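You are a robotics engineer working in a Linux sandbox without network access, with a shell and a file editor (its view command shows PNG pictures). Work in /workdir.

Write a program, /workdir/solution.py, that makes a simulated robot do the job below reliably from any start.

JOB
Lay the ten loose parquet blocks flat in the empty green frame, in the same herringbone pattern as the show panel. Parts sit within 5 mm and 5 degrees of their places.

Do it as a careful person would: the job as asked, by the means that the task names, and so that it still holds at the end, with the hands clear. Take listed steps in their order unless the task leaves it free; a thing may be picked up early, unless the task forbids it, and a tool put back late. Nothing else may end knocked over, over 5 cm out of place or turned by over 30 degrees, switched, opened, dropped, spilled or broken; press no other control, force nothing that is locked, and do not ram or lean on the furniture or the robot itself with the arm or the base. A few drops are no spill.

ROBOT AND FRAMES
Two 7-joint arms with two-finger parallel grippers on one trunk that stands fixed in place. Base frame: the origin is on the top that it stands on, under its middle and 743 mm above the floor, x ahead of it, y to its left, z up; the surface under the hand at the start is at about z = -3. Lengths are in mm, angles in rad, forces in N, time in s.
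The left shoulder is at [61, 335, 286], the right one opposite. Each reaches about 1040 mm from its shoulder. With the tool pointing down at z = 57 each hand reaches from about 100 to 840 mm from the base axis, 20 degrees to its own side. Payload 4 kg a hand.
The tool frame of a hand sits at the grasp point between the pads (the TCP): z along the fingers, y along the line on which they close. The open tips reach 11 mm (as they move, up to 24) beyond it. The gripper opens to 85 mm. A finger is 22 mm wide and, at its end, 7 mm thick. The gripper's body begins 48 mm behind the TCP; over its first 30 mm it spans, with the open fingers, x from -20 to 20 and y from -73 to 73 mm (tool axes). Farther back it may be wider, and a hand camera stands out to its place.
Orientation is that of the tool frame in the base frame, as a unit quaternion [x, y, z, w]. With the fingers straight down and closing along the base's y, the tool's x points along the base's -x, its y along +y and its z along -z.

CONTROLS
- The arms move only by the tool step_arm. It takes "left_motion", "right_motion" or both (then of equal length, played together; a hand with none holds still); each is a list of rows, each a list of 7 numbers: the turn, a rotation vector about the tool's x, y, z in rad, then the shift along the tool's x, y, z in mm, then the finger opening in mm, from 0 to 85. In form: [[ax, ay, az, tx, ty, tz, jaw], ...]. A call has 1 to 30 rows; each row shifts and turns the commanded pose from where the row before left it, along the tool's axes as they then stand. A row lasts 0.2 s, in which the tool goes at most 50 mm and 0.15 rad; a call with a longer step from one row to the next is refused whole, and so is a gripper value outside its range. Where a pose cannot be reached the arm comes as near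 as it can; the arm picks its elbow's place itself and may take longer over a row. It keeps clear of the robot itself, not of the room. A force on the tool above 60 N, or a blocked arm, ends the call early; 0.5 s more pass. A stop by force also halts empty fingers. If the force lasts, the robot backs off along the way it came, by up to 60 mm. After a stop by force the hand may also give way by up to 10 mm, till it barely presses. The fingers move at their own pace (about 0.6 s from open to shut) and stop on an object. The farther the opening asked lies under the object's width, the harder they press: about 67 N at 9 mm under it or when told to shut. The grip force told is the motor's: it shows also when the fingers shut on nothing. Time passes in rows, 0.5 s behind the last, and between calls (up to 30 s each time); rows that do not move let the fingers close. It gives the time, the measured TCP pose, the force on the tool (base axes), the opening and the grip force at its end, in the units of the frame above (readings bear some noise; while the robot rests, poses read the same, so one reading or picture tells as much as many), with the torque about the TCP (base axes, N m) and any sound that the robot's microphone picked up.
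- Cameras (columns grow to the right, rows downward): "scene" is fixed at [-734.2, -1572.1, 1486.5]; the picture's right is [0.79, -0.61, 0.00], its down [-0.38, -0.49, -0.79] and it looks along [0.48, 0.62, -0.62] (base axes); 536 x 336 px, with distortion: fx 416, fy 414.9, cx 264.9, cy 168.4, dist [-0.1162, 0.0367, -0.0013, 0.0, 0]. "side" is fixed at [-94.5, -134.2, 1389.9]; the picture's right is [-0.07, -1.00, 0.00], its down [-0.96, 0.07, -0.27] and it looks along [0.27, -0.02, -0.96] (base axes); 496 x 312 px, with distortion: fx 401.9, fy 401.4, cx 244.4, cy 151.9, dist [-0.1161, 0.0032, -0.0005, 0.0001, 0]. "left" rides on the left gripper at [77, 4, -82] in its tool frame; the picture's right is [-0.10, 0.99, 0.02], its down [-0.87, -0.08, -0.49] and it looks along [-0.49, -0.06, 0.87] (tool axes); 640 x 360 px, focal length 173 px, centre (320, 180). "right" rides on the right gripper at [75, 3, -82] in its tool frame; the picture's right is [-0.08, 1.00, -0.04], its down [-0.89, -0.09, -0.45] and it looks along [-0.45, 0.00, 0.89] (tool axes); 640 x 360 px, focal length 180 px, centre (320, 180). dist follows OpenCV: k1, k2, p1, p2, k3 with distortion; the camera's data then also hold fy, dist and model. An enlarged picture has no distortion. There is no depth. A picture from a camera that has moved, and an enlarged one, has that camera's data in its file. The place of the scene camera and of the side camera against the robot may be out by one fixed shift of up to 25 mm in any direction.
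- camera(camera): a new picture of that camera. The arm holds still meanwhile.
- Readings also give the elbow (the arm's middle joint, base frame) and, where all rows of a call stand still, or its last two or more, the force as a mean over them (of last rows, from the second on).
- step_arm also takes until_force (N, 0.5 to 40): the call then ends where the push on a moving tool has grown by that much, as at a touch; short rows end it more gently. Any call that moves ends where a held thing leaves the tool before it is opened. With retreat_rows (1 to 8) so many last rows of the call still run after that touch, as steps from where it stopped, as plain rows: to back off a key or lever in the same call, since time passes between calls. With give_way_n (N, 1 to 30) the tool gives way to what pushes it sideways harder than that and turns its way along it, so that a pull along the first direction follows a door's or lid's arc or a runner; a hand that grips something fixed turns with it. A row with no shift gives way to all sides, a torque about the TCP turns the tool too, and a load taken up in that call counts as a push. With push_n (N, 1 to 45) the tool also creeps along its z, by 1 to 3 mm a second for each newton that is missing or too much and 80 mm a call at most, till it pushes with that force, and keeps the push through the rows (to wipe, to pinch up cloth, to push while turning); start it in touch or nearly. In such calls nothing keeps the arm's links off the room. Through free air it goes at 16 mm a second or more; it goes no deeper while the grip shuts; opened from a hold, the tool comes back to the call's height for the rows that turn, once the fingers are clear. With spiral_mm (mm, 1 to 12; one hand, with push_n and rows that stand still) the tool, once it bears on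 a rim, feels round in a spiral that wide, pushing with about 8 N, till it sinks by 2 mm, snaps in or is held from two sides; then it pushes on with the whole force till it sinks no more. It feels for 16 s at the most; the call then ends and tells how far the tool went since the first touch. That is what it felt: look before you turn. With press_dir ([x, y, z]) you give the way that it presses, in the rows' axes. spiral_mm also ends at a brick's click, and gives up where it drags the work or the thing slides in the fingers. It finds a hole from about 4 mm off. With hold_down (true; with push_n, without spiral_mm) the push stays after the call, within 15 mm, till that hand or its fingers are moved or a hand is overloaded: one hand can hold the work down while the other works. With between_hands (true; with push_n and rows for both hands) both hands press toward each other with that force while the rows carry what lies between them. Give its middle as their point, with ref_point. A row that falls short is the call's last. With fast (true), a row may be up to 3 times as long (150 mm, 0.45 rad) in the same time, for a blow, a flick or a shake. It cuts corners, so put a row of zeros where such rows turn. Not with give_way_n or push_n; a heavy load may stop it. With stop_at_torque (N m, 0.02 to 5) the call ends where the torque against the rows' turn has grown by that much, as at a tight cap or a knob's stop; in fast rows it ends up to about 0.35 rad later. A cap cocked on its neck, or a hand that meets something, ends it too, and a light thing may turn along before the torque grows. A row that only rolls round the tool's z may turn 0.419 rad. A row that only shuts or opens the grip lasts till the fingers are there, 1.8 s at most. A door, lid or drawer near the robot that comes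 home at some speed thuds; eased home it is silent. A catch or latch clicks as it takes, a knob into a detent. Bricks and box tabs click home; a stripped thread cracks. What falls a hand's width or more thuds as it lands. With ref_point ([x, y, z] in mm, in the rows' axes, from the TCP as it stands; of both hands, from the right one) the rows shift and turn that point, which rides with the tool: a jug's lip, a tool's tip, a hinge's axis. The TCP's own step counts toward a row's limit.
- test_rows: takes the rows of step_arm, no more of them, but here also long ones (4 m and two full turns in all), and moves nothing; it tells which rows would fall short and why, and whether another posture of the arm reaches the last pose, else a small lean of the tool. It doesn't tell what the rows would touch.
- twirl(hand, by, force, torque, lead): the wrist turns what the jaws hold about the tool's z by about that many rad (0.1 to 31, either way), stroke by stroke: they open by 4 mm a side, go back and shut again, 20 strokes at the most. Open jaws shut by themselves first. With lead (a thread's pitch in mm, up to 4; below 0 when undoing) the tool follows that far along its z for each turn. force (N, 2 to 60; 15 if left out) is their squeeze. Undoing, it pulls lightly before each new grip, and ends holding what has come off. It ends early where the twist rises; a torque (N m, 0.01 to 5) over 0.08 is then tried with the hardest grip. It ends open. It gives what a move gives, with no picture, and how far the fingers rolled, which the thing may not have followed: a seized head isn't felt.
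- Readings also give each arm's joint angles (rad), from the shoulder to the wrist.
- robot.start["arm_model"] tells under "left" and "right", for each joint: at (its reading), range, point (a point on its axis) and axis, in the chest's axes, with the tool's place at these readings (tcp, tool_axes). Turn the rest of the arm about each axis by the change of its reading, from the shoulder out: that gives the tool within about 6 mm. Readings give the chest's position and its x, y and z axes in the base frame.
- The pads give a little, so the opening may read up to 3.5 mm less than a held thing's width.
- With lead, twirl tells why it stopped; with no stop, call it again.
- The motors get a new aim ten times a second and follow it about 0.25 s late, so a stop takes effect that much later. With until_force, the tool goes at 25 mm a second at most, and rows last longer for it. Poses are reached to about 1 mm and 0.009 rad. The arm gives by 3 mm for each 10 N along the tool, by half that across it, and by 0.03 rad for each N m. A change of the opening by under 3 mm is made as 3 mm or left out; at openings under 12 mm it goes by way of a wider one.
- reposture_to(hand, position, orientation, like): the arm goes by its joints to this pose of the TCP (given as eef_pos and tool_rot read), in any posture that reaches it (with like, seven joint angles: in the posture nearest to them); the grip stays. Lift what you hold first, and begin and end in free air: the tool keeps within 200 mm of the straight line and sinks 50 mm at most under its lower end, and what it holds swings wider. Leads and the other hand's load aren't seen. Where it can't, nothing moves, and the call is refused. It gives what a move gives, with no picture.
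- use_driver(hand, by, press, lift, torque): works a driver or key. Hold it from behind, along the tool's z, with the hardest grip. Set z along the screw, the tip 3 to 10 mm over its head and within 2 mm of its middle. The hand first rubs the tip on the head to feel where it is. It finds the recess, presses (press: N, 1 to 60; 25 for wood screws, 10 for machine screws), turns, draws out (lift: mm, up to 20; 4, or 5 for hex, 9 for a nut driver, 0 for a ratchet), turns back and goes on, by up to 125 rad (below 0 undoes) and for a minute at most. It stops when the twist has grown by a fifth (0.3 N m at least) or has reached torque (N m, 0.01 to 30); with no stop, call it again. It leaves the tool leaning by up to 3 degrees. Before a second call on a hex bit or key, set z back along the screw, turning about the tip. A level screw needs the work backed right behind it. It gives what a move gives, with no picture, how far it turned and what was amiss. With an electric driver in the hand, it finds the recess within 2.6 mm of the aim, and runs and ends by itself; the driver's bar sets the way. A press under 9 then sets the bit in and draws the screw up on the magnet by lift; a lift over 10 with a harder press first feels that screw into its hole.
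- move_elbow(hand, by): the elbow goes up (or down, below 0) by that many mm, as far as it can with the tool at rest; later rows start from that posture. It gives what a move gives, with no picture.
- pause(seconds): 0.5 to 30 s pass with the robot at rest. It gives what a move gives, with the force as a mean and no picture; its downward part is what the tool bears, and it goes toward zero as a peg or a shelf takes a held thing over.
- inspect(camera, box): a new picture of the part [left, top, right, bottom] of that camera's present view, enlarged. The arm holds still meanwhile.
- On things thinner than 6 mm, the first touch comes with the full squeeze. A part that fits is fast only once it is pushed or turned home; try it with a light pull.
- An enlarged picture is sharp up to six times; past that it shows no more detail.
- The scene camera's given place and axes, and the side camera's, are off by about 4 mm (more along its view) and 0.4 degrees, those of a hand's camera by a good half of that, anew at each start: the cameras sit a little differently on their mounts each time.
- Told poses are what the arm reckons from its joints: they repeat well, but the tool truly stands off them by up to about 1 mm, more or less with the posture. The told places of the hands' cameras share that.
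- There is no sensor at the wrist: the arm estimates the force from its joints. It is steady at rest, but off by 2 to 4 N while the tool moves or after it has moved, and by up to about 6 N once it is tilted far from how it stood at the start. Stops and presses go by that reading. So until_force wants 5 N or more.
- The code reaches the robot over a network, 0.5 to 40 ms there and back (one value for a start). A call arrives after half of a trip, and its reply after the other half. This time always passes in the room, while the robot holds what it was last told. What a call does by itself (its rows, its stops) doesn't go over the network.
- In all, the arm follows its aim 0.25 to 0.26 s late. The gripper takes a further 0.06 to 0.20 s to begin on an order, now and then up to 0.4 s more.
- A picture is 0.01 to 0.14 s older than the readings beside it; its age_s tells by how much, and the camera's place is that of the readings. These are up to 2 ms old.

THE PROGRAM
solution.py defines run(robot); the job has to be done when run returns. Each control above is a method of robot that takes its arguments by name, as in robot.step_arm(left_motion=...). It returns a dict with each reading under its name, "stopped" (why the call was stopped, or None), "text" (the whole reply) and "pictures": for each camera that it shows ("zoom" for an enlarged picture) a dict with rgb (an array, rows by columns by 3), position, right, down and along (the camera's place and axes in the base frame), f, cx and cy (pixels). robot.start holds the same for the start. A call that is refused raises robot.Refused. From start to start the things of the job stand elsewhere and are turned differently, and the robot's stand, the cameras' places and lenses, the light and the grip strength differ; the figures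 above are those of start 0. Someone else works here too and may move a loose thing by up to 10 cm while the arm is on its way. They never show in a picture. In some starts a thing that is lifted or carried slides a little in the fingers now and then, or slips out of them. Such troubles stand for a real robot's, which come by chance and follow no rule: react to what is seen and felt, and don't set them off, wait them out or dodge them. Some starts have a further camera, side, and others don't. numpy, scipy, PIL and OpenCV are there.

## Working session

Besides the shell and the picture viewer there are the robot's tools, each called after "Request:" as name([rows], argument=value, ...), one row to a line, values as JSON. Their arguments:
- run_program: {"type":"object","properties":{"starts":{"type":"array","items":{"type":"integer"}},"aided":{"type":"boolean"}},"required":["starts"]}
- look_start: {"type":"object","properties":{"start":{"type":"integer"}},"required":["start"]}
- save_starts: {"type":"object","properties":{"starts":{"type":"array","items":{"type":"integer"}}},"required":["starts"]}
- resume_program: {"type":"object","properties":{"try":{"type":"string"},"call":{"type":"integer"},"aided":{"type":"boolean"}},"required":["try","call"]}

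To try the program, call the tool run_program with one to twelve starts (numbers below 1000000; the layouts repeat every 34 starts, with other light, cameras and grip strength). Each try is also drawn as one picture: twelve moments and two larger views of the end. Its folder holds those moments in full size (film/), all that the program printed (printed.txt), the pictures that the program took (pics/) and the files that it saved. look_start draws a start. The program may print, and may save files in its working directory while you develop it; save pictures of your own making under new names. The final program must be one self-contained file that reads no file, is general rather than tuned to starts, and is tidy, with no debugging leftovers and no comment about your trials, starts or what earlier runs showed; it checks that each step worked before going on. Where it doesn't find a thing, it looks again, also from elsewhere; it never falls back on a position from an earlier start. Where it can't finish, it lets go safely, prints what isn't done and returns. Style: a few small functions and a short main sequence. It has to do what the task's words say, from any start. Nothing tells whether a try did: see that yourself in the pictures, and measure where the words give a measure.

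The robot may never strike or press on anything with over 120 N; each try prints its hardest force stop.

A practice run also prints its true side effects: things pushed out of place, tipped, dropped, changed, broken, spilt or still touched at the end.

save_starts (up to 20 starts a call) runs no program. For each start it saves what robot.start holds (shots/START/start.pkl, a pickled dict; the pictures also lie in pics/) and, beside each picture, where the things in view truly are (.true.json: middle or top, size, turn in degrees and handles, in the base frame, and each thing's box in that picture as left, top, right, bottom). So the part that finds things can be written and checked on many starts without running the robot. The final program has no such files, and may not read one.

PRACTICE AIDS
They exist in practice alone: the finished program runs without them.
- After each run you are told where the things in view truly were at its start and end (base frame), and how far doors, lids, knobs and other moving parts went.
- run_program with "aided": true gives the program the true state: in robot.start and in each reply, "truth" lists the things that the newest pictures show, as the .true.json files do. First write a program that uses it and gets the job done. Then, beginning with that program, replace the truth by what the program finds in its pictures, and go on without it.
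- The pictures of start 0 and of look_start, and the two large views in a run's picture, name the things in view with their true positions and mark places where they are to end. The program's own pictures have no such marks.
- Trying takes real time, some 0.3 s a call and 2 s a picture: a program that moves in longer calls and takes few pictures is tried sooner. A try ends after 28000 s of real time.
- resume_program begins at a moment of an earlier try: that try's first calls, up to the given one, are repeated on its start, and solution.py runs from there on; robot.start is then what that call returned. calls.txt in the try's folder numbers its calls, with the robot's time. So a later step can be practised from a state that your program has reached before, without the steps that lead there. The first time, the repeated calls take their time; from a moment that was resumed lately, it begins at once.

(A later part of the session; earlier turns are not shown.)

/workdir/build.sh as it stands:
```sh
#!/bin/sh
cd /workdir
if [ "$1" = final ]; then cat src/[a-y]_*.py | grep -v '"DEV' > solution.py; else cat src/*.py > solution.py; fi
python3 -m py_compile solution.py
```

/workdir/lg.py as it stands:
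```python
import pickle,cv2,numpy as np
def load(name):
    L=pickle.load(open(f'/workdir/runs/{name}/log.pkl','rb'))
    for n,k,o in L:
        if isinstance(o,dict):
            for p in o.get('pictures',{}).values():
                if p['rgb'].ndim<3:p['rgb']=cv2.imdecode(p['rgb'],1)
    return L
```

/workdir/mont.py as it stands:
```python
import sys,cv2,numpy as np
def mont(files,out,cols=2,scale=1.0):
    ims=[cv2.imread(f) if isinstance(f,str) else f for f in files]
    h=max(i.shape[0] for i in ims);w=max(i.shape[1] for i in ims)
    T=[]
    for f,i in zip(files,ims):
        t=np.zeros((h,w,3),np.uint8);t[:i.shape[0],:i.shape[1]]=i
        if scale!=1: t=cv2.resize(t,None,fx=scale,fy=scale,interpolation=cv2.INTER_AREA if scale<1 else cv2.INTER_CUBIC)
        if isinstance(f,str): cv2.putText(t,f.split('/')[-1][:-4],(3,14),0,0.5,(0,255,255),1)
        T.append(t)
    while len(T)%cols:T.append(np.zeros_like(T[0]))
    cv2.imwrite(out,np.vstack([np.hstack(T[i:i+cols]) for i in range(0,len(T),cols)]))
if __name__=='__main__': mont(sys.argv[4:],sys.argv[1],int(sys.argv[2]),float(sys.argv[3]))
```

```bash
cd /workdir && cat src/d_site.py && cat dv.py sm.sh res.py && ls runs | tail -14
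```

```text
# ---------------------------------------------------------------- what is known of the room

UNSEEN_HEIGHT, CLUTTER_HEIGHT = 310.0, 140.0
POST = [Rod((0, 0, 0), (0, 0, 45), 50), Box(level(-26, 0, 96), np.array([96, 26, 14])),
        Rod((-2, 0, 105), (-258, 0, 905), 22)]


class Site:
    """The arms, the table and the things on it."""

    def __init__(self, robot):
        self.arms = [Arm(robot, name) for name in ("left", "right")]
        self.frame, self.scale = level(), 1.0
        self.panel, self.walls, self.pattern, self.slots, self.laid, self.loose = [], [], [], [], [], []
        self.plan = self.bare = self.free = self.from_tall = self.from_edge = self.unexplained = None
        self.failures, self.doubts, self.shoves = [], [], 0
        self.surveyed = self.height_felt = False

    @property
    def table(self):
        return self.frame[2, 3]

    @property
    def width(self):
        return (PITCH - JOINT) * self.scale

    @property
    def open_slots(self):
        return self.slots[len(self.laid):]

    @property
    def strays(self):
        return [block for block in self.loose if not self.on_table(block)]

    def missing(self):
        """The kinds of the blocks that are still needed, but not known to lie anywhere."""
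        return Counter(slot.kind for slot in self.open_slots) - Counter(block.kind for block in self.loose)

    def on_table(self, block):
        return block.bounds()[1][2] < self.table + THICKNESS * self.scale + 6

    def misfit(self, block):
        """How far a block stands out of the slot that is to be filled next."""
        slot = self.open_slots[0].carried_by(self.frame)
        return slot.distance(block.points()).max() if block.kind == slot.kind else np.inf

    def homeward(self, block):
        """The level shift that takes a block into that slot and up against its neighbours."""
        return (self.frame @ level(-2, -2) @ self.open_slots[0].pose - block.pose)[:3, 3] * (1, 1, 0)

    def flat_on_table(self, placed):
        return level(*placed[:2, 3], self.table + THICKNESS * self.scale / 2, yaw_of(placed))

    def frame_part(self, x, y, half, height):
        return Box(self.frame @ pose(np.multiply((x, y, height / 2), self.scale)),
                   np.multiply((*half, height / 2), self.scale))

    def frame_box(self):
        return self.frame_part(0, 0, RIM_OUTER, RIM_HEIGHT)

    def blocks(self):
        return self.loose + [slot.carried_by(self.frame) for slot in self.laid]

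    def low_things(self):
        (x, y), wall = (RIM_OUTER + RIM_INNER) / 2, (RIM_OUTER - RIM_INNER)[0] / 2
        parts = [self.frame_part(0, 0, RIM_OUTER, FLOOR_HEIGHT)]
        for side in (-1, 1):
            parts += [self.frame_part(side * x, 0, (wall, RIM_OUTER[1]), RIM_HEIGHT),
                      self.frame_part(0, side * y, (RIM_OUTER[0], wall), RIM_HEIGHT)]
        return parts + self.blocks()

    def could_lie(self, block, overlap):
        """Whether such a block is missing, and overlaps no known thing by more than this."""
        rooms = [thing.distance(block.points(5)).min() for thing in self.low_things() + POST]
        return block.kind in self.missing() and min(*rooms, block.bounds()[0][2] - self.table) > -overlap

    def robot_parts(self, arm):
        """The parts of the robot that stand still while this arm moves."""
        return POST + [part for each in self.arms for part in each.base() + (each.rods() if each is not arm else [])]

    def tall_things(self, arm):
        return self.panel + self.walls + self.robot_parts(arm)

    def clearances(self, arm, joints, opening, held):
        """For each posture, the room to low things, to tall things, and to what may stand where no table is seen."""
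        centres, radii = arm.balls(joints, opening, held)
        height = centres[..., 2] - self.table
        tall = np.min([thing.distance(centres) for thing in self.tall_things(arm)], 0)
        if self.plan is None:
            low = unknown = height - UNSEEN_HEIGHT
        else:
            low = np.min([height] + [thing.distance(centres) for thing in self.low_things()], 0)
            unknown = np.minimum(self.plan.lookup(self.from_edge, centres),
                                 np.maximum(self.plan.lookup(self.from_tall, centres), height - CLUTTER_HEIGHT))
        return (np.stack([low, tall, unknown], 1) - radii).min(2)

    def study(self, arm):
        """A view from where the hand stands, sorted by material and without the robot."""
        view = arm.look()
        for part in self.robot_parts(arm) + arm.rods()[:2]:
            view.cover(part.points(8))
        view.sort_pixels()
        return view

    def read_panel(self, views):
        foot, size = find_panel(views, self.frame)
        if (inv(self.frame) @ foot)[1, 3] < 0:
            self.frame = self.frame @ level(yaw=np.pi)
        self.panel, self.pattern = panel_boxes(foot, size), read_pattern(views, panel_face(foot, size), size)
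        self.slots = packed(laying_order(self.pattern), self.scale)

    def track_frame(self, views, doubt=1.0):
        """Measure the frame anew, which is known to about doubt mm. Returns it at the height where it is seen."""
        box = self.frame_box()
        seen, agreement = fit_box(views, box, (doubt, doubt, 0.7, 0.001, 0.001, doubt / 200), (5 + doubt, 4, 2))
        if agreement < 0.45:
            raise Setback("the frame is not where it was")
        change = inv(box.pose) @ seen
        self.frame = self.frame @ level(*change[:2, 3], 0, yaw_of(change))
        return seen @ level(z=-box.half[2])

    def find_frame_again(self, views):
        found = best_trial(lambda x: ring_score(views, self.frame @ level(*x.T), np.full(len(x), self.scale)),
                           np.zeros(4), (130, 130, 0, 0.8), 20000)[0]
        self.frame = self.frame @ level(*found)
        self.track_frame(views, doubt=4.0)

    def map_table(self, views, earlier):
        """Find the blocks that lie flat on the table, its free parts, its edges and what remains unexplained.

        Blocks that were seen earlier are kept unless the bare table shows in their place.
        """
        plan = self.plan = Plan(views, (350, 0), 1000, 3, self.table, self.table + THICKNESS * self.scale)
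        standing = self.panel + POST[:2] + [part for arm in self.arms for part in arm.base()]
        known = np.any([plan.inside(thing.points(), 10) for thing in standing + [self.frame_box()]], 0)
        self.bare = plan.table if self.bare is None else self.bare | plan.table
        top = plan.inside(plan.points[plan.thick(self.bare, 30) | known])
        self.from_edge, self.walls = plan.signed_depth(top), self.walls or find_walls(views, plan.points[top])
        fits = [(block, *fit_box(views, block, (4, 4, 0.1, 1e-4, 1e-4, 0.1), (9, 5)))
                for block in plan.blocks(top, self.scale)]
        for block, seen, agreement in sorted(fits, key=lambda fit: -fit[2]):
            block.pose = self.flat_on_table(seen)
            if agreement > 0.75 and self.could_lie(block, 4.5):
                self.loose.append(block)
        for block in earlier:
            hidden = plan.table[plan.inside(block.points())].mean() < 0.15
            if hidden and self.on_table(block) and self.could_lie(block, 4.5):
                self.loose.append(block)
        known |= np.any([plan.inside(block.points(), 10) for block in self.loose], 0)
        self.free = plan.depth(~plan.thick(~plan.table & ~known, 12))
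        self.from_tall = plan.signed_depth(~plan.thick(~self.bare & ~known, 30))
        wood = plan.solid & ~plan.thick(plan.solid, 40)
        self.unexplained = ndimage.gaussian_filter((self.free == 0) * (self.from_edge > 25) * (1.0 + 3 * wood), 5)

    def seek_missing(self, views, spot):
        """Seek the missing blocks in close views of a spot, however they may lie."""
        while self.missing():
            relief = np.max([np.where(self.plan.inside(thing.points()), thing.bounds()[1][2], self.table)
                             for thing in self.low_things() + self.panel[:1]], 0)
            guesses = [Block(level(*spot), block_half(cells, self.scale)[axes], cells, oak)
                       for cells, oak in self.missing() for axes in ([0, 1, 2], [0, 2, 1])]
            fits = [find_stray(views, guess, partial(self.plan.lookup, relief), self.blocks()) for guess in guesses]
            block, agreement = max(((block, agreement * self.could_lie(block, 7)) for block, agreement in fits),
                                   key=lambda fit: fit[1])
            print("DEV stray", spot, len(views), [round(fit[1], 2) for fit in fits], round(agreement, 2), block.kind, block.on_edge, block.centre, block.pose[2, :2])
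            if agreement < 0.63:
                break
            self.loose.append(replace(block, pose=self.flat_on_table(block.pose)) if self.on_table(block) else block)

    def search_spot(self, views, spot):
        """Seek the missing blocks about a spot. Forget those that don't show there, unless one may lie on them."""
        self.seek_missing(views, spot)
        shown = [block for block in self.loose
                 if norm(block.centre[:2] - spot) > 110 or fit_box(views, block, LYING_FLAT, (5, 2))[1] > 0.75]
        if shown != self.loose and not self.strays:
            self.loose = shown
            self.seek_missing(views, spot)


def laying_order(pieces):
    """The pieces in such an order that each one can be pushed toward the first corner against those before it."""
    def rests_on(piece, other):
        reach = sum(np.array((cells, 1) if oak else (1, cells)) for _, _, cells, oak in (piece, other)) / 2
        return other is not piece and (np.abs(np.subtract(piece[:2], other[:2]) - 0.25) < reach).all()

    order, left = [], list(pieces)
    while left:
        order.append(min(left, key=lambda piece: (sum(rests_on(piece, other) for other in left), sum(piece[:2]))))
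        left.remove(order[-1])
    return order


def packed(pieces, scale):
    """The pieces' slots in the frame, each pushed up against the rim or the ones before it."""
    slots = []
    for column, row, cells, oak in pieces:
        centre = np.multiply((column * PITCH, row * PITCH, FLOOR_HEIGHT + THICKNESS / 2), scale)
        slot = Block(level(*centre, 0 if oak else np.pi / 2), block_half(cells, scale), cells, oak)
        (low, high), stop = slot.bounds(), -RIM_INNER * scale
        for other_low, other_high in (other.bounds() for other in slots):
            overlap = np.minimum(high, other_high) - np.maximum(low, other_low)
            stop = np.where(overlap[1::-1] > PITCH / 2, np.maximum(stop, other_high[:2]), stop)
        slots.append(slot.carried_by(level(*stop - low[:2])))
    return slots


import time,sys,glob,pickle
exec(''.join(open(f).read() for f in sorted(glob.glob('/workdir/src/[a-y]_*.py'))))
from lg import load
from mont import mont
np.set_printoptions(precision=2,suppress=True,linewidth=200)
class R:pass
class Log:
    def __init__(s,name):
        s.L=load(name);s.r=R();s.r.start=s.L[0][2];s.site=Site(s.r);s.pics=[i for i,e in enumerate(s.L) if e[0] in('camera','inspect')]
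    def seek(s,i):
        rd=[o for n,k,o in s.L[:i+1] if isinstance(o,dict) and 'left_eef_pos' in o][-1]
        for a in s.site.arms:a.reading=rd;a.aim=a.pose
    def view(s,i,study=False):
        s.seek(i);n,k,o=s.L[i];h=k['camera'];p=list(o['pictures'].values())[0];s.r.camera=lambda camera:{'pictures':{h:p}}
        a=s.site.arms[h=='right'];v=s.site.study(a) if study else a.look();v.raw=p['rgb'];v.i=i;return v
    def truth(s,i):return s.L[i][2].get('truth',[])
    def thing(s,name,i):return [t for j in range(i+1) if isinstance(s.L[j][2],dict) for t in s.truth(j) if name in t['name']][-1]
def draw(v,b,P=None,z=1):
    P=b.pose if P is None else P
    im=cv2.resize(v.raw[...,::-1],None,fx=z,fy=z,interpolation=cv2.INTER_CUBIC)
    pts=top_edges(v,b,P)[0]
    for p in v.project(moved(P,pts)):cv2.circle(im,tuple((((p+.5)*z-.5)*16).round().astype(int)),16,(0,0,255),-1,cv2.LINE_AA,4)
    return im
import os,re
def ready(name):
    G=Log(name);S=G.site;f=f'/workdir/runs/{name}/cal.pkl'
    if not os.path.exists(f):
        V=[G.view(i,True) for i in G.pics[:12:2]];Z=[G.view(i) for i in G.pics[1:12:2]]
        S.frame,S.scale=find_frame(V)
        for W in (V,Z):S.frame,S.scale=calibrate(W,S.arms,S.frame,S.scale)
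        S.read_panel(V)
        pickle.dump((S.frame,S.scale,[a.mount_error for a in S.arms],[(b.pose,b.half) for b in S.panel],[(b.pose,b.half,b.cells,b.oak) for b in S.slots]),open(f,'wb'))
    S.frame,S.scale,m,p,sl=pickle.load(open(f,'rb'));S.panel=[Box(*b) for b in p];S.slots=[Block(*b) for b in sl]
    for a,e in zip(S.arms,m):a.mount_error=e
    return G
def tblock(t,scale):
    cells=1 if 'square' in t['name'] else 2 if 'short' in t['name'] else 3
    return Block(level(*t['centre'],np.radians(t['yaw'])),block_half(cells,scale),cells,'smoked' not in t['name'])
def near_truth(G,i,p):return min([t for t in G.truth(i) if 'block' in t['name']],key=lambda t:norm(t['centre']-p))
def restore(G,i):
    s=G.L[i][2]['state'];S=G.site;S.frame,S.scale=s['frame'],s['scale'];S.panel=[Box(*b) for b in s['panel']];S.slots=[Block(*b) for b in s['slots']]
    S.laid=S.slots[:s['laid']];S.loose=[Block(*b) for b in s['loose']]
    for a,m,h in zip(S.arms,s['mounts'],s['held']):a.mount_error=m;a.held=Block(*h[0]) if h else None
    G.seek(i);return S
#!/bin/sh
# sm.sh RUN START : short story of a try
grep -E "Looking|Not done|All ten|cpu|Trace|Error|drop|stray|shove" runs/$1_start$2/out.txt | sed -E 's/DEV //; s/np.float64//g; s/Looking again: //; s/([0-9][0-9])\.[0-9]*/\1/g; s/  +/ /g' | cut -c1-110
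# res.py RUN : per start, worst true offset of the laid blocks from the nominal pattern, frame drift, setbacks
exec(open('dv.py').read())
for d in sorted(glob.glob(f'runs/{sys.argv[1]}_start*'),key=lambda d:int(d[14:])):
    L=pickle.load(open(d+'/log.pkl','rb'));C=[o for n,k,o in L if n=='camera'];s=C[-1]['state']
    fr=[t for o in C for t in o.get('truth',[]) if 'frame' in t['name']]
    T={tuple(t['centre']):t for o in C[-6:] for t in o['truth'] if 'block' in t['name']}.values()
    F=level(*fr[-1]['centre'][:2],0,yaw_of(s['frame']));e=[]
    for t in T:
        c=moved(inv(F),np.array([t['centre']],float))[0,:2]/(24*s['scale']);e.append((norm(c-c.round())*24*s['scale'],abs((t['yaw']-fr[-1]['yaw']+45)%90-45),min(t['tilt'],180-t['tilt'])))
    txt=open(d+'/out.txt').read()
    print(d[14:],len(e),np.max(e,0).round(1),'drift',norm(np.subtract(fr[0]['centre'],fr[-1]['centre'])).round(),'OK' if 'All ten' in txt else 'FAIL','aside',txt.count('aside'),'shove',txt.count('DEV shove'),[f'{a}:{b[:32]}' for a,b in re.findall(r'\[(\d+)\] Looking again: (.*)',txt)][:6])
017_start66
017_start67
019_start10203
019_start13604
019_start17005
019_start20409
019_start23810
019_start27211
019_start30613
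019_start3400
019_start34016
019_start37421
019_start40829
019_start6801
```

```bash
cd /workdir && cat src/b_view.py
```

```text
# ---------------------------------------------------------------- pictures

ANY_WAY, LYING_FLAT = (5, 5, 5, 0.1, 0.1, 0.1), (5, 5, 1, 1e-4, 1e-4, 0.1)
RIM = Box(level(z=RIM_HEIGHT / 2), np.r_[RIM_OUTER, RIM_HEIGHT / 2])


def camera_pose(picture):
    axes = np.transpose([picture[key] for key in ("right", "down", "along")])
    return pose(picture["position"], Rotation.from_matrix(axes).as_rotvec())


class View:
    """A picture of a hand camera."""

    def __init__(self, picture, arm):
        self.arm, self.tool, self.told = arm, arm.pose, camera_pose(picture)
        self.focal, self.middle = picture["f"], np.array([picture["cx"], picture["cy"]]) - 0.5
        self.rgb = cv2.GaussianBlur(np.asarray(picture["rgb"], np.float32), (0, 0), 0.7)
        self.clear = np.ones(self.rgb.shape[:2], np.uint8)
        palm = lattice((-20, 20), (-73, 73), (-48, -75))
        for part in finger_points(arm.opening, 1) + finger_points(arm.opening, -1) + [palm]:
            self.cover(moved(self.tool, part))

    @property
    def pose(self):
        return self.told @ self.arm.mount_error

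    def project(self, points):
        local = moved(inv(self.pose), points)
        return self.middle + self.focal * local[..., :2] / np.maximum(local[..., 2:], 1.0)

    def hull(self, points):
        """The pixels within the hull of these points."""
        points, mask = points[moved(inv(self.pose), points)[:, 2] > 10], np.zeros_like(self.clear)
        if len(points):
            cv2.fillConvexPoly(mask, cv2.convexHull(self.project(points).round().astype(np.int32)), 1)
        return mask > 0

    def cover(self, points):
        self.clear[self.hull(points)] = 0

    def sample(self, image, points):
        """The image's values where the points appear; zero where they are not in view."""
        column, row = np.moveaxis(self.project(points).round().astype(int), -1, 0)
        height, width = self.clear.shape
        inside = (column >= 0) & (column < width) & (row >= 0) & (row < height)
        return (image * self.clear)[row * inside, column * inside] * inside

    def table_colour(self):
        """The table is the bluest large surface within reach."""
        below = lattice(*[range(-150, 150, 8)] * 2, [0]) + self.tool[:3, 3] * (1, 1, 0)
        spots = np.vstack([below, lattice(range(-50, 800, 8), range(-650, 650, 8), [0])])
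        colours = np.stack([self.sample(self.rgb[..., k], spots) for k in range(3)], -1)
        colours = colours[colours.min(1) > 30]
        red, green, blue = np.log(colours).T
        blueness = np.where(2 * green - red - blue < 0.24, blue - red, -1)
        return np.median(colours[blueness >= np.percentile(blueness, 85) - 0.08], 0)

    def sort_pixels(self):
        """Tell the materials apart by how their colours differ from the table's."""
        red, green, blue = np.moveaxis(np.log(self.rgb / self.table_colour() + 0.04), -1, 0)
        self.warmth, light = red - blue, (red + green + blue) / 3
        self.green = (green - red > 0.1) & (2 * green - red - blue > 0.15)
        self.table = (np.abs(self.warmth) < 0.14) & (light > -0.8) & ~self.green
        self.wood = self.warmth > np.interp(light, (-0.45, -0.15), (0.31, 0.44))
        self.oak = self.wood & (light + 0.6 * self.warmth > 0.18)


def top_edges(view, box, placed):
    """Points on the edges of a box's top, and for each its normal in the picture, pixels a mm, tint and blur.

    Brightness is the tint where the box's darker side shows. A mere sliver of that side blurs the edge.
    """
    points, outward = outline(box.half, box.half[2], 24)
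    stack = [points, points + np.cross(outward, (0, 0, 1)), points + outward, points - (0, 0, 1)]
    pixels, ahead, *beside = view.project(moved(placed, np.stack(stack)))
    normals = (ahead - pixels)[:, ::-1] * (1, -1) / (norm(ahead - pixels, axis=1, keepdims=True) + 1e-9)
    out, down = ((beside - pixels) * normals).sum(2)
    side = down[:, None] * 2 * box.half[2]
    sliver, tints = (side > 0) & (side < 4), np.where(side < 4, box.tint, BRIGHT)
    in_view = view.sample(1, moved(placed, points)) > 0
    points -= outward * box.bevel * np.where(side < 4, 0.4, 1) + sliver * (0, 0, box.half[2])
    return [values[in_view] for values in (points, normals, np.hypot(out, down / 2), tints, 1 + sliver * side / 2)]


def nearest_edges(view, pixels, normals, reach, tints):
    """How far along each normal the picture has its clearest edge, and a weight for it.

    Edges count far more where the tint is stronger on their inner side; without tints, where the colour first changes.
    """
    offsets = np.arange(-reach.max(initial=2) - 3, reach.max(initial=2) + 3.1, 0.5)
    sideways = np.multiply.outer((-1.5, 0, 1.5), normals[:, ::-1] * (1, -1))[:, :, None]
    spots = np.moveaxis(pixels[:, None] + offsets[:, None] * normals[:, None] + sideways, -1, 0)[::-1]
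    profiles = np.stack([ndimage.map_coordinates(view.rgb[..., k], spots, order=1).mean(0) for k in range(3)], -1)
    usable = ndimage.minimum_filter1d(ndimage.map_coordinates(view.clear, spots, order=0).min(0), 13)[:, 6:-6]
    colours, offsets = np.log(profiles + 6), offsets[6:-6]
    if tints is None:
        changed = np.maximum.accumulate(np.abs(colours - colours[:, :1]).max(-1), 1).clip(0, 0.45)
        sign = changed[:, 9:-3] - changed[:, 3:-9]
    else:
        sign = ((colours[:, :-12] - colours[:, 12:]) * tints[:, None]).sum(-1)
    contrast = norm(profiles[:, 7:-5] - profiles[:, 5:-7], axis=-1) * usable
    merit = np.sqrt(contrast) * np.clip(sign / 0.25, 0.2, 1)
    away = np.abs(offsets / reach[:, None])
    peak = (merit * (1 - 0.4 * away ** 2) * (away < 1.1)).argmax(1)
    near = np.abs(np.arange(len(offsets)) - peak[:, None]) <= 3
    crest = np.maximum(contrast - 0.7 * (contrast * near).max(1, keepdims=True), 0) * near + 1e-9
    return crest @ offsets / crest.sum(1), np.minimum(merit[np.arange(len(peak)), peak] / 3, 1)


def fit_edges(views, box, place, spread, reaches, by_tint=True):
    """Fit the numbers x, which are about 0 +- spread, so that a box at place(x, view) lies on the pictures' edges.

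    Edges are sought within each reach in turn. Returns x and the share of the box's outline that agrees with it.
    """
    spread = np.array(spread, float)
    x = np.zeros(len(spread))
    for reach in reaches:
        matches, weights, spans = [], [], []
        for view in views:
            points, normals, zoom, tints, blur = top_edges(view, box, place(x, view))
            pixels, span = view.project(moved(place(x, view), points)), np.clip(reach * zoom, 2, 30)
            offsets, weight = nearest_edges(view, pixels, normals, span, tints if by_tint else None)
            matches.append((view, points, normals / blur, pixels + offsets[:, None] * normals))
            weights, spans = np.r_[weights, weight], np.r_[spans, span]

        def misses(x):
            return np.concatenate([((view.project(moved(place(x, view), points)) - found) * normals).sum(1)
                                   for view, points, normals, found in matches])

        for _ in range(3):
            trust = weights / np.sqrt(1 + (4 * misses(x) / spans) ** 2)
            x = least_squares(lambda x: np.r_[misses(x) * trust, x / spread], x, x_scale=spread, max_nfev=3).x
    return x, ((np.abs(misses(x)) < spans / 2) & (weights > 0.2)).sum() / max((weights > 0).sum(), 20)


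def best_trial(score, centre, spread, count):
    """Maximise a score of several numbers by random trials that close in on the best ones."""
    spread = np.array(spread, float)
    trials = centre + RANDOM.uniform(-1, 1, (count, len(spread))) * spread
    step = spread * 2 * count ** (-1 / len(spread))
    for _ in range(14):
        scores = np.concatenate([score(part) for part in np.array_split(trials, len(trials) // 4000 + 1)])
        best = trials[np.argsort(-scores)[:20]]
        trials = np.repeat(best, 30, 0)
        trials += RANDOM.normal(size=trials.shape) * step * RANDOM.uniform(0.1, 1, (len(trials), 1))
        trials = np.vstack([best, np.clip(trials, centre - spread, centre + spread)])
        step *= 0.75
    return best[0], scores.max()


def ring_score(views, poses, scales):
    """How much greener the rim of a frame at these poses is than what lies beside it."""
    middle = (RIM_OUTER + RIM_INNER) / 2
    points = np.vstack([outline(middle + offset, RIM_HEIGHT - 3, 4)[0] for offset in (-4, 4, -20, 20)])
    weights = np.repeat([1, 1, -0.5, -0.5], 16) / 32
    placed = moved(poses, points * scales[:, None, None])
    return sum(view.sample(view.green, placed) @ weights for view in views)


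def rim_pose(frame, scale):
    """What places and sizes RIM for a frame with this pose and scale."""
    return frame @ np.diag([scale] * 3 + [1]) @ RIM.pose


def find_frame(views):
    """The likeliest pose (on the table, x along the long side) and scale of the frame."""
    found, _ = best_trial(lambda x: ring_score(views, level(*x.T[:4]), x[:, 4]),
                          (400, 0, -5, 0, 1), (300, 480, 10, np.pi / 2 + 0.1, 0.12), 60000)
    return level(*found[:4]), found[4]


def calibrate(views, arms, frame, scale):
    """Fit the frame and the cameras' seats on their mounts together. Returns the frame's pose and scale."""
    def place(x, view):
        error = nudge(x[5:].reshape(2, 6)[arms.index(view.arm)])
        return view.pose @ inv(view.pose @ error) @ rim_pose(frame @ level(*x[:4]), scale + x[4])

    spread = [5, 5, 5, 0.03, 0.03] + [2.5, 2.5, 3.5, 0.004, 0.004, 0.004] * 2
    x, agreement = fit_edges(views, RIM, place, spread, (12, 6, 3, 1))
    if agreement < 0.5:
        raise Setback("the green frame was not found")
    for arm, error in zip(arms, x[5:].reshape(2, 6)):
        arm.mount_error = arm.mount_error @ nudge(error)
    return frame @ level(*x[:4]), scale + x[4]


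def fit_box(views, box, spread, reaches=(10, 5, 2, 1)):
    """The pose near the box's own that fits the views best, and the share of its outline that agrees."""
    x, agreement = fit_edges(views, box, lambda x, _: box.pose @ nudge(x), spread, reaches, not isinstance(box, Block))
    return box.pose @ nudge(x), agreement


def grain_runs_across(view, block):
    """Whether the streaks on the block's top run along its y. Second differences leave out broad shading."""
    steps = np.linspace(-0.8, 0.8, 80)
    spots = moved(block.pose, lattice(steps, steps, [1]) * block.half)
    face = np.ma.log(view.sample(view.rgb.sum(2), spots).reshape(80, 80))
    along, across = (np.ma.std((part[10:] - 2 * part[5:-5] + part[:-10]).mean(1)) for part in (face.T, face))
    return across > along


def panel_face(foot, scale):
    """Pose of the surface of the panel's blocks."""
    return foot @ pose(np.multiply.outer(scale, PANEL_FACE), (PANEL_TILT, 0, 0))


def find_panel(views, frame):
    """Pose of the show panel's foot, and its scale. It stands near the frame and faces it."""
    inside = lattice((-120, -40, 40, 120), (-70, 0, 70), [0])

    def foot(x):
        return frame @ level(yaw=x[..., 0]) @ level(y=x[..., 1], yaw=x[..., 2])

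    def back(x):
        return panel_face(foot(x), x[..., 3]) @ level(z=-(FLOOR_HEIGHT + THICKNESS) * x[..., 3])

    def score(x):
        wood = sum(view.sample(view.wood, moved(panel_face(foot(x), x[:, 3]), inside)).mean(1) for view in views)
        return ring_score(views, back(x), x[:, 3]) + 0.2 * wood

    found, best = best_trial(score, (np.pi / 2, 350, 0, 1), (np.pi, 160, 0.7, 0.1), 60000)
    if best < 1.5:
        raise Setback("the show panel was not found")
    found += fit_edges(views, RIM, lambda x, _: rim_pose(back(found + x), found[3] + x[3]),
                       (0.02, 6, 0.03, 0.02), (10, 5, 2))[0]
    return foot(found), found[3]


def panel_boxes(foot, scale):
    face = panel_face(foot, scale)
    parts = ((foot, (0, 0, 5), (*PANEL_FOOT, 5)), (foot, (0, 45, 65), (PANEL_FOOT[0], 60, 65)),
             (face, (0, 0, -17), (*RIM_OUTER, 17)), (face, (0, 24, -41), (PANEL_FOOT[0], 149, 7)))
    return [Box(base @ pose(np.multiply(at, scale)), np.multiply(half, scale)) for base, at, half in parts]


def oak_shares(views, surface, scale):
    """For each cell of a pattern with this surface: the share of light oak in the wood seen there."""
    cells = lattice(np.arange(COLUMNS) - (COLUMNS - 1) / 2, np.arange(ROWS) - (ROWS - 1) / 2, [0])
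    spots = (cells[:, None] + lattice(*[(-0.25, 0, 0.25)] * 2, [0])) * PITCH * scale
    oak = sum(view.sample(view.oak, moved(surface, spots)).sum(1) for view in views)
    wood = sum(view.sample(view.wood, moved(surface, spots)).sum(1) for view in views)
    return np.where(wood >= 5, oak / np.maximum(wood, 1), np.nan).reshape(COLUMNS, ROWS)


def read_pattern(views, face, scale):
    """A pattern's pieces as (column, row, cells, oak): light ones lie along the rows, dark ones across."""
    shares = oak_shares(views, face, scale)
    pieces = []
    for oak, joined in ((True, [[0, 1, 0]] * 3), (False, [[0] * 3, [1] * 3, [0] * 3])):
        labels, count = ndimage.label((shares > 0.5) == oak, joined)
        for cells in (np.argwhere(labels == k + 1) for k in range(count)):
            pieces.append((*cells.mean(0) - ((COLUMNS - 1) / 2, (ROWS - 1) / 2), len(cells), oak))
    if np.isnan(shares).any() or len(pieces) != 10 or max(piece[2] for piece in pieces) > 3:
        raise Setback("the pattern could not be read")
    return pieces


# ---------------------------------------------------------------- what lies on the table

class Plan:
    """A map of the table from above, made from several views."""

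    def __init__(self, views, centre, reach, step, foot, top):
        self.corner, self.step = np.subtract(centre, reach), step
        cells = np.moveaxis(np.indices([int(2 * reach / step)] * 2), 0, -1)
        self.points = np.dstack([self.corner + cells * step, np.full(cells.shape[:2], foot)])
        raised = self.points + (0, 0, top - foot)
        table, solid, oak, seen = np.zeros((4, *cells.shape[:2]))
        for view in views:
            weight = (view.pose[2, 3] / norm(self.points - view.pose[:3, 3], axis=-1) ** 2) ** 2
            material = view.table + 2 * view.green + 3 * view.wood + view.oak
            low, high = view.sample(material, self.points), view.sample(material, raised)
            table += low == 1
            stands = (high >= 3) & (low != 1)
            solid += weight * stands
            oak += weight * (stands & (high == 4))
            seen += weight * ((high > 0) | (low == 1))
        self.table = table > 0
        self.solid, self.oak = solid > 0.55 * seen, oak > 0.5 * solid

    def inside(self, points, margin=0.0):
        """The cells within a margin of the hull of these points."""
        cells = ((points[:, :2] - self.corner) / self.step).round().astype(np.int32)
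        mask = cv2.fillConvexPoly(np.zeros(self.table.shape, np.uint8), cv2.convexHull(cells[:, ::-1].copy()), 1)
        return self.depth(mask == 0) <= margin

    def depth(self, mask):
        """How far each cell lies within the mask."""
        return cv2.distanceTransform(mask.astype(np.uint8), cv2.DIST_L2, 5) * self.step

    def signed_depth(self, mask):
        return self.depth(mask) - self.depth(~mask)

    def thick(self, mask, radius):
        """The parts of the mask that a disc of this radius fits into."""
        return self.depth(self.depth(mask) <= radius) <= radius

    def lookup(self, image, points):
        cells = np.clip(((points[..., :2] - self.corner) / self.step).round().astype(int), 0, len(image) - 1)
        return image[cells[..., 0], cells[..., 1]]

    def blocks(self, allowed, scale):
        """The blocks that account for the patches of wood within the allowed cells."""
        labels = ndimage.label(self.thick(self.solid, 8))[0]
        depth, found = self.depth(labels > 0), []
        for patch in (labels == k for k in np.unique(labels[allowed])[1:]):
            while 11 < depth[patch].max(initial=0) < 56 * scale and allowed[patch].mean() > 0.8:
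                block = best_rectangle(self.points[patch], self.step, scale)
                if block is None:
                    break
                covered = patch & self.inside(block.points(), 2)
                block.oak = self.oak[covered].mean() > 0.5
                found.append(block)
                patch &= ~covered
        return found


def find_walls(views, top):
    """A slab for each side of the table top (given by points on it) beyond which there are only wooden boards."""
    middle, size, angle = cv2.minAreaRect(top[:, :2].astype(np.float32))
    walls = []
    for side in range(4):
        edge = level(*middle, top[0, 2], np.radians(angle + 90 * side)) @ level(size[side % 2] / 2)
        above = moved(edge, lattice([0], np.linspace(-0.5, 0.5, 50) * size[1 - side % 2], (30, 60, 90)))
        warmth = np.concatenate([view.sample(view.warmth, above) for view in views])
        print("DEV wall", np.percentile(warmth[warmth != 0], 25).round(2))
        if warmth.any() and np.percentile(warmth[warmth != 0], 25) > 0.57:
            walls.append(Box(edge @ level(500), np.array([500, 2000, 2000])))
    return walls


def best_rectangle(points, step, scale):
    """The block that covers most of these map cells and fewest others, unless it is mostly empty."""
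    middle = points.mean(0)
    reach = norm(points - middle, axis=1).max() + 10
    bins = np.arange(-reach, reach, step)
    best, best_gain = None, -0.2
    for yaw in np.radians(np.arange(0, 180, 2)):
        turned = level(*middle, yaw)
        counts = np.histogram2d(*moved(inv(turned), points).T[:2], [bins, bins])[0]
        for cells in (1, 2, 3):
            half = block_half(cells, scale)
            size = (2 * half[:2] / step).round().astype(int)
            fill = ndimage.gaussian_filter(ndimage.uniform_filter(counts, size, mode="constant"), 0.6)
            gain = (fill.max() - 0.55) * cells
            if gain > best_gain:
                x, y = bins[list(np.unravel_index(fill.argmax(), fill.shape))] + size % 2 * step / 2
                best, best_gain = Block(turned @ level(x, y, half[2]), half, cells, False), gain
    return best


def resting_poses(relief, half, x, y, yaw):
    """How a block comes to rest when it is let down at each of these spots. relief tells the heights below."""
    sole = lattice(np.linspace(-1, 1, int(half[0] / 8) + 2), np.linspace(-1, 1, 4), [0]) * (half - 3.5)
    slopes = lattice(*[(0, -5, 5, -10, 10, -16, 16, -24, 24)] * 2) / half[:2]
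    slopes = slopes[norm(slopes, axis=1) < 0.8]
    heights = (relief(moved(level(x, y, 0, yaw), sole))[:, None] - slopes @ sole[:, :2].T).max(2)
    along, across = np.arctan(slopes[heights.argmin(1)]).T
    return level(x, y, heights.min(1), yaw) @ pose(rotvec=np.c_[across, -along, 0 * x]) @ level(z=half[2])


def find_stray(views, block, relief, others):
    """The block as it lies, up to a hand's width from the guess and resting on anything, and how well it agrees."""
    top = lattice(np.linspace(-0.85, 0.85, 2 * block.cells + 1), (-0.6, 0.6), [1]) * block.half
    rim, outward = outline(block.half, block.half[2], 4)
    clues = []
    for view in views:
        wood = view.oak if block.oak else view.wood & ~view.oak
        fresh = wood & ~np.any([view.hull(other.points()) for other in others if other.oak == block.oak], 0)
        clues.append((view, wood - 0.5 + fresh / 2, np.log(view.rgb.sum(2) + 20)))

    def score(poses):
        total, face, sides = 0, moved(poses, top), [moved(poses, rim + step * outward) for step in (-4, 4)]
        for view, merit, light in clues:
            inner, outer = (view.sample(light, points) for points in sides)
            edges = np.minimum(np.abs(inner - outer) / 0.25, 1) * (inner * outer > 0)
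            total += view.sample(merit, face).mean(1) + (edges - view.sample(merit == 1, sides[1]) / 2).mean(1)
        return total

    found = best_trial(lambda x: score(resting_poses(relief, block.half, *x.T)),
                       (*block.centre[:2], 0), (110, 110, np.pi / 2 + 0.1), 24000)[0]
    rest = resting_poses(relief, block.half, *found[:, None])[0]
    found = best_trial(lambda x: score(rest @ nudge(x)), np.zeros(6), (6, 6, 6, 0.2, 0.15, 0.1), 1000)[0]
    seen, agreement = fit_box(views, replace(block, pose=rest @ nudge(found)), ANY_WAY, (8, 6, 3, 4))
    return replace(block, pose=seen), agreement
```

```bash
cd /workdir && for s in 34016 20409 10203 13604 37421 23810; do echo == $s; cut -c1-150 runs/019_start$s/printed.txt; done; ls runs/019_start34016; ./build.sh; wc -l solution.py
```

```text
== 34016
Looking again: no clear way was found for the right arm
Looking again: no block of the kind that comes next is seen
Looking again: no clear way was found for the left arm
Looking again: no clear way was found for the right arm
Looking again: no clear way was found for the right arm
Looking again: the left arm refused: it found no way there; nothing moved
Looking again: no clear way was found for the left arm
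Looking again: no clear way was found for the left arm
Looking again: the left arm refused: it found no way there; nothing moved
Looking again: the left arm refused: it found no way there; nothing moved
Looking again: no clear way was found for the left arm
Looking again: no clear way was found for the right arm
Looking again: no clear way was found for the left arm
Looking again: no clear way was found for the left arm
Looking again: no clear way was found for the right arm
Looking again: no block of the kind that comes next is seen
Looking again: no clear way was found for the left arm
Looking again: the left arm refused: it found no way there; nothing moved
Looking again: the left arm refused: it found no way there; nothing moved
Looking again: no clear way was found for the left arm
Looking again: the left arm refused: it found no way there; nothing moved
Not done: 5 of the ten blocks are laid, and the pattern is not confirmed.
== 20409
Looking again: a block slipped out of the right hand
Looking again: the right arm was stopped: stopped (right hand): the held thing left the tool; the commanded pose is now the measured one
Looking again: a block slipped out of the right hand
Looking again: a block slipped out of the left hand
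Looking again: something is in the way of a block
Looking again: a block slipped out of the left hand
Looking again: a block slipped out of the left hand
Looking again: a block slipped out of the left hand
Not done: 9 of the ten blocks are laid, and the pattern is not confirmed.
== 10203
Looking again: the pattern could not be read
Looking again: the pattern could not be read
Looking again: a block slipped out of the right hand
All ten blocks are laid as the panel shows.
== 13604
Looking again: a block is not where it was
Looking again: a block slipped out of the right hand
Looking again: a block slipped out of the right hand
Looking again: a block slipped out of the left hand
All ten blocks are laid as the panel shows.
== 37421
Looking again: a block slipped out of the left hand
Looking again: a block slipped out of the right hand
All ten blocks are laid as the panel shows.
== 23810
Looking again: no clear way was found for the right arm
All ten blocks are laid as the panel shows.
calls.txt
film
film.png
pics
printed.txt
solution.py
1565 solution.py
```

Request:
run_program(starts=[34016,20409,10203,13604,37421,23810], aided=true)

```text
start 34016: the program ran to its end; ended at 987 s after 524 calls; force stops 0; side effects: none; picture: runs/020_start34016/film.png
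truly, at the start (base frame, mm): long smoked oak block middle [183.0, -219.0, 5.0], turned 120.0 degrees; long oak block middle [776.0, 83.0, 5.0], turned -161.0 degrees; long oak block middle [210.0, 50.0, 5.0], turned -3.0 degrees; short smoked oak block middle [351.0, 214.0, 5.0], turned 50.0 degrees; long oak block middle [729.0, 246.0, 5.0], turned 20.0 degrees; square smoked oak block middle [113.0, 159.0, 5.0], turned 9.0 degrees; square smoked oak block middle [92.0, 17.0, 5.0], turned -22.0 degrees; short smoked oak block middle [651.0, -284.0, 5.0], turned 80.0 degrees; long oak block middle [195.0, -34.0, 5.0], turned 174.0 degrees; long smoked oak block middle [769.0, -37.0, 5.0], turned 136.0 degrees; show panel middle [440.0, -251.0, 121.0], turned 176.0 degrees; parquet frame middle [480.0, -14.0, 7.0], turned 177.0 degrees
truly, at the end (base frame, mm): long smoked oak block middle [369.0, 15.0, 17.0], turned -93.0 degrees; long oak block middle [459.0, -35.0, 17.0], turned 177.0 degrees; long oak block middle [554.0, 52.0, 17.0], turned -3.0 degrees; short smoked oak block middle [549.0, -62.0, 17.0], turned 87.0 degrees; long oak block middle [410.0, -81.0, 17.0], turned -3.0 degrees; square smoked oak block middle [462.0, 56.0, 17.0], turned 87.0 degrees; square smoked oak block middle [502.0, -85.0, 17.0], turned 87.0 degrees; short smoked oak block middle [416.0, 36.0, 17.0], turned 87.0 degrees; long oak block middle [506.0, 9.0, 17.0], turned 177.0 degrees; long smoked oak block middle [596.0, -43.0, 17.0], turned 87.0 degrees; show panel middle [440.0, -251.0, 121.0], turned 176.0 degrees; parquet frame middle [481.0, -14.0, 7.0], turned 177.0 degrees

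start 20409: the program ran to its end; ended at 839 s after 469 calls; force stops 0; side effects: none; picture: runs/020_start20409/film.png
truly, at the start (base frame, mm): long smoked oak block middle [500.0, 301.0, 2.0], turned -174.0 degrees; long oak block middle [84.0, 155.0, 2.0], turned -179.0 degrees; long oak block middle [59.0, -209.0, 2.0], turned -2.0 degrees; short smoked oak block middle [196.0, 366.0, 2.0], turned 50.0 degrees; long oak block middle [404.0, 434.0, 2.0], turned 51.0 degrees; square smoked oak block middle [276.0, -318.0, 2.0], turned 63.0 degrees; square smoked oak block middle [194.0, -341.0, 2.0], turned 14.0 degrees; short smoked oak block middle [637.0, -234.0, 2.0], turned 158.0 degrees; long oak block middle [439.0, -189.0, 2.0], turned 5.0 degrees; long smoked oak block middle [392.0, -330.0, 2.0], turned -66.0 degrees; show panel middle [573.0, 46.0, 123.0], turned -85.0 degrees; parquet frame middle [315.0, 12.0, 4.0], turned -87.0 degrees
truly, at the end (base frame, mm): long smoked oak block middle [295.0, -110.0, 15.0], turned 3.0 degrees; long oak block middle [238.0, 83.0, 15.0], turned 93.0 degrees; long oak block middle [390.0, -55.0, 15.0], turned 93.0 degrees; short smoked oak block middle [269.0, -62.0, 15.0], turned 3.0 degrees; long oak block middle [288.0, 37.0, 15.0], turned 93.0 degrees; square smoked oak block middle [242.0, -14.0, 15.0], turned -177.0 degrees; square smoked oak block middle [385.0, 42.0, 15.0], turned -177.0 degrees; short smoked oak block middle [360.0, 89.0, 15.0], turned -177.0 degrees; long oak block middle [339.0, -9.0, 15.0], turned 93.0 degrees; long smoked oak block middle [333.0, 137.0, 15.0], turned 3.0 degrees; show panel middle [573.0, 46.0, 123.0], turned -85.0 degrees; parquet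 frame middle [315.0, 12.0, 4.0], turned -87.0 degrees

start 10203: the program ran to its end; ended at 92 s after 66 calls; force stops 0; side effects: none; picture: runs/020_start10203/film.png
truly, at the start (base frame, mm): long smoked oak block middle [186.0, 282.0, 3.0], turned -106.0 degrees; long oak block middle [115.0, -14.0, 3.0], turned 105.0 degrees; long oak block middle [733.0, -34.0, 3.0], turned 178.0 degrees; short smoked oak block middle [327.0, 241.0, 3.0], turned 121.0 degrees; long oak block middle [741.0, -100.0, 3.0], turned 179.0 degrees; square smoked oak block middle [200.0, 124.0, 3.0], turned 166.0 degrees; square smoked oak block middle [228.0, -221.0, 3.0], turned -30.0 degrees; short smoked oak block middle [225.0, 17.0, 3.0], turned -22.0 degrees; long oak block middle [781.0, -218.0, 3.0], turned 87.0 degrees; long smoked oak block middle [742.0, 98.0, 3.0], turned -93.0 degrees; show panel middle [472.0, -267.0, 132.0], turned 169.0 degrees; parquet frame middle [455.0, 7.0, 5.0], turned 173.0 degrees
truly, at the end (base frame, mm): long smoked oak block middle [186.0, 282.0, 3.0], turned -106.0 degrees; long oak block middle [115.0, -14.0, 3.0], turned 105.0 degrees; long oak block middle [733.0, -34.0, 3.0], turned 178.0 degrees; short smoked oak block middle [327.0, 241.0, 3.0], turned 121.0 degrees; long oak block middle [741.0, -100.0, 3.0], turned 179.0 degrees; square smoked oak block middle [200.0, 124.0, 3.0], turned 166.0 degrees; square smoked oak block middle [228.0, -221.0, 3.0], turned -30.0 degrees; short smoked oak block middle [225.0, 17.0, 3.0], turned -22.0 degrees; long oak block middle [781.0, -218.0, 3.0], turned 87.0 degrees; long smoked oak block middle [742.0, 98.0, 3.0], turned -93.0 degrees; show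 panel middle [472.0, -267.0, 132.0], turned 169.0 degrees
CRASH

start 13604: the program ran to its end; ended at 1335 s after 652 calls; force stops 1, the hardest at 60 N; side effects: none; picture: runs/020_start13604/film.png
truly, at the start (base frame, mm): long smoked oak block middle [244.0, 583.0, 5.0], turned 110.0 degrees; long oak block middle [4.0, 453.0, 5.0], turned 45.0 degrees; long oak block middle [142.0, 560.0, 5.0], turned -61.0 degrees; short smoked oak block middle [237.0, -39.0, 5.0], turned -96.0 degrees; long oak block middle [153.0, -118.0, 5.0], turned -82.0 degrees; square smoked oak block middle [355.0, 46.0, 5.0], turned -50.0 degrees; square smoked oak block middle [90.0, 100.0, 5.0], turned -73.0 degrees; short smoked oak block middle [550.0, -67.0, 5.0], turned -48.0 degrees; long oak block middle [385.0, 610.0, 5.0], turned -111.0 degrees; long smoked oak block middle [421.0, -104.0, 5.0], turned 82.0 degrees; show panel middle [579.0, 271.0, 133.0], turned -91.0 degrees; parquet frame middle [277.0, 254.0, 7.0], turned -84.0 degrees; wax carton middle [578.0, 884.0, 58.0], turned -80.0 degrees
truly, at the end (base frame, mm): long smoked oak block middle [288.0, 376.0, 17.0], turned 6.0 degrees; long oak block middle [302.0, 235.0, 17.0], turned -84.0 degrees; long oak block middle [355.0, 193.0, 17.0], turned -84.0 degrees; short smoked oak block middle [316.0, 331.0, 17.0], turned 6.0 degrees; long oak block middle [249.0, 276.0, 17.0], turned -84.0 degrees; square smoked oak block middle [208.0, 224.0, 17.0], turned 6.0 degrees; square smoked oak block middle [344.0, 287.0, 17.0], turned 6.0 degrees; short smoked oak block middle [236.0, 180.0, 17.0], turned 6.0 degrees; long oak block middle [198.0, 318.0, 17.0], turned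 96.0 degrees; long smoked oak block middle [265.0, 134.0, 17.0], turned -174.0 degrees

start 37421: the program ran to its end; ended at 684 s after 403 calls; force stops 0; side effects: none; picture: runs/020_start37421/film.png
truly, at the start (base frame, mm): long smoked oak block middle [147.0, -139.0, 10.0], turned 79.0 degrees; long oak block middle [152.0, 466.0, 10.0], turned 92.0 degrees; long oak block middle [619.0, 11.0, 10.0], turned 171.0 degrees; short smoked oak block middle [405.0, -70.0, 10.0], turned 127.0 degrees; long oak block middle [454.0, 546.0, 10.0], turned -111.0 degrees; square smoked oak block middle [257.0, -94.0, 10.0], turned 74.0 degrees; square smoked oak block middle [93.0, 56.0, 10.0], turned -123.0 degrees; short smoked oak block middle [255.0, 46.0, 10.0], turned -93.0 degrees; long oak block middle [670.0, 492.0, 10.0], turned -72.0 degrees; long smoked oak block middle [335.0, 598.0, 10.0], turned -4.0 degrees; parquet frame middle [394.0, 293.0, 12.0], turned -95.0 degrees; show panel middle [687.0, 216.0, 128.0], turned -98.0 degrees; wax carton middle [753.0, 844.0, 60.0], turned -90.0 degrees
truly, at the end (base frame, mm): long smoked oak block middle [360.0, 179.0, 22.0], turned -5.0 degrees; long oak block middle [414.0, 270.0, 22.0], turned 85.0 degrees; long oak block middle [458.0, 217.0, 22.0], turned -94.0 degrees; short smoked oak block middle [446.0, 360.0, 22.0], turned 175.0 degrees; long oak block middle [330.0, 369.0, 22.0], turned -95.0 degrees; square smoked oak block middle [322.0, 277.0, 22.0], turned -5.0 degrees; square smoked oak block middle [464.0, 312.0, 22.0], turned 175.0 degrees; short smoked oak block middle [341.0, 229.0, 22.0], turned -5.0 degrees; long oak block middle [372.0, 319.0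, 22.0], turned -95.0 degrees; long smoked oak block middle [427.0, 408.0, 22.0], turned -5.0 degrees

start 23810: the program ran to its end; ended at 510 s after 317 calls; force stops 0; side effects: none; picture: runs/020_start23810/film.png
truly, at the start (base frame, mm): long smoked oak block middle [427.0, 483.0, 3.0], turned -146.0 degrees; long oak block middle [547.0, 105.0, 3.0], turned 50.0 degrees; long oak block middle [546.0, 257.0, 3.0], turned -166.0 degrees; short smoked oak block middle [52.0, 154.0, 3.0], turned 108.0 degrees; long oak block middle [167.0, -118.0, 3.0], turned 38.0 degrees; square smoked oak block middle [151.0, -7.0, 3.0], turned -73.0 degrees; square smoked oak block middle [317.0, -109.0, 3.0], turned -52.0 degrees; short smoked oak block middle [757.0, 192.0, 3.0], turned -5.0 degrees; long oak block middle [199.0, -297.0, 3.0], turned 47.0 degrees; long smoked oak block middle [-33.0, -138.0, 3.0], turned -152.0 degrees; show panel middle [531.0, -148.0, 132.0], turned -137.0 degrees; parquet frame middle [321.0, 116.0, 5.0], turned -139.0 degrees
truly, at the end (base frame, mm): long smoked oak block middle [428.0, 176.0, 15.0], turned 131.0 degrees; long oak block middle [323.0, 152.0, 15.0], turned 41.0 degrees; long oak block middle [319.0, 85.0, 15.0], turned -139.0 degrees; short smoked oak block middle [406.0, 129.0, 15.0], turned 131.0 degrees; long oak block middle [328.0, 218.0, 15.0], turned 41.0 degrees; square smoked oak block middle [256.0, 156.0, 15.0], turned -49.0 degrees; square smoked oak block middle [386.0, 80.0, 15.0], turned -49.0 degrees; short smoked oak block middle [236.0, 107.0, 15.0], turned -49.0 degrees; long oak block middle [314.0, 16.0, 15.0], turned 41.0 degrees; long smoked oak block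 middle [215.0, 57.0, 15.0], turned -49.0 degrees; show panel middle [531.0, -148.0, 132.0], turned -137.0 degrees
```

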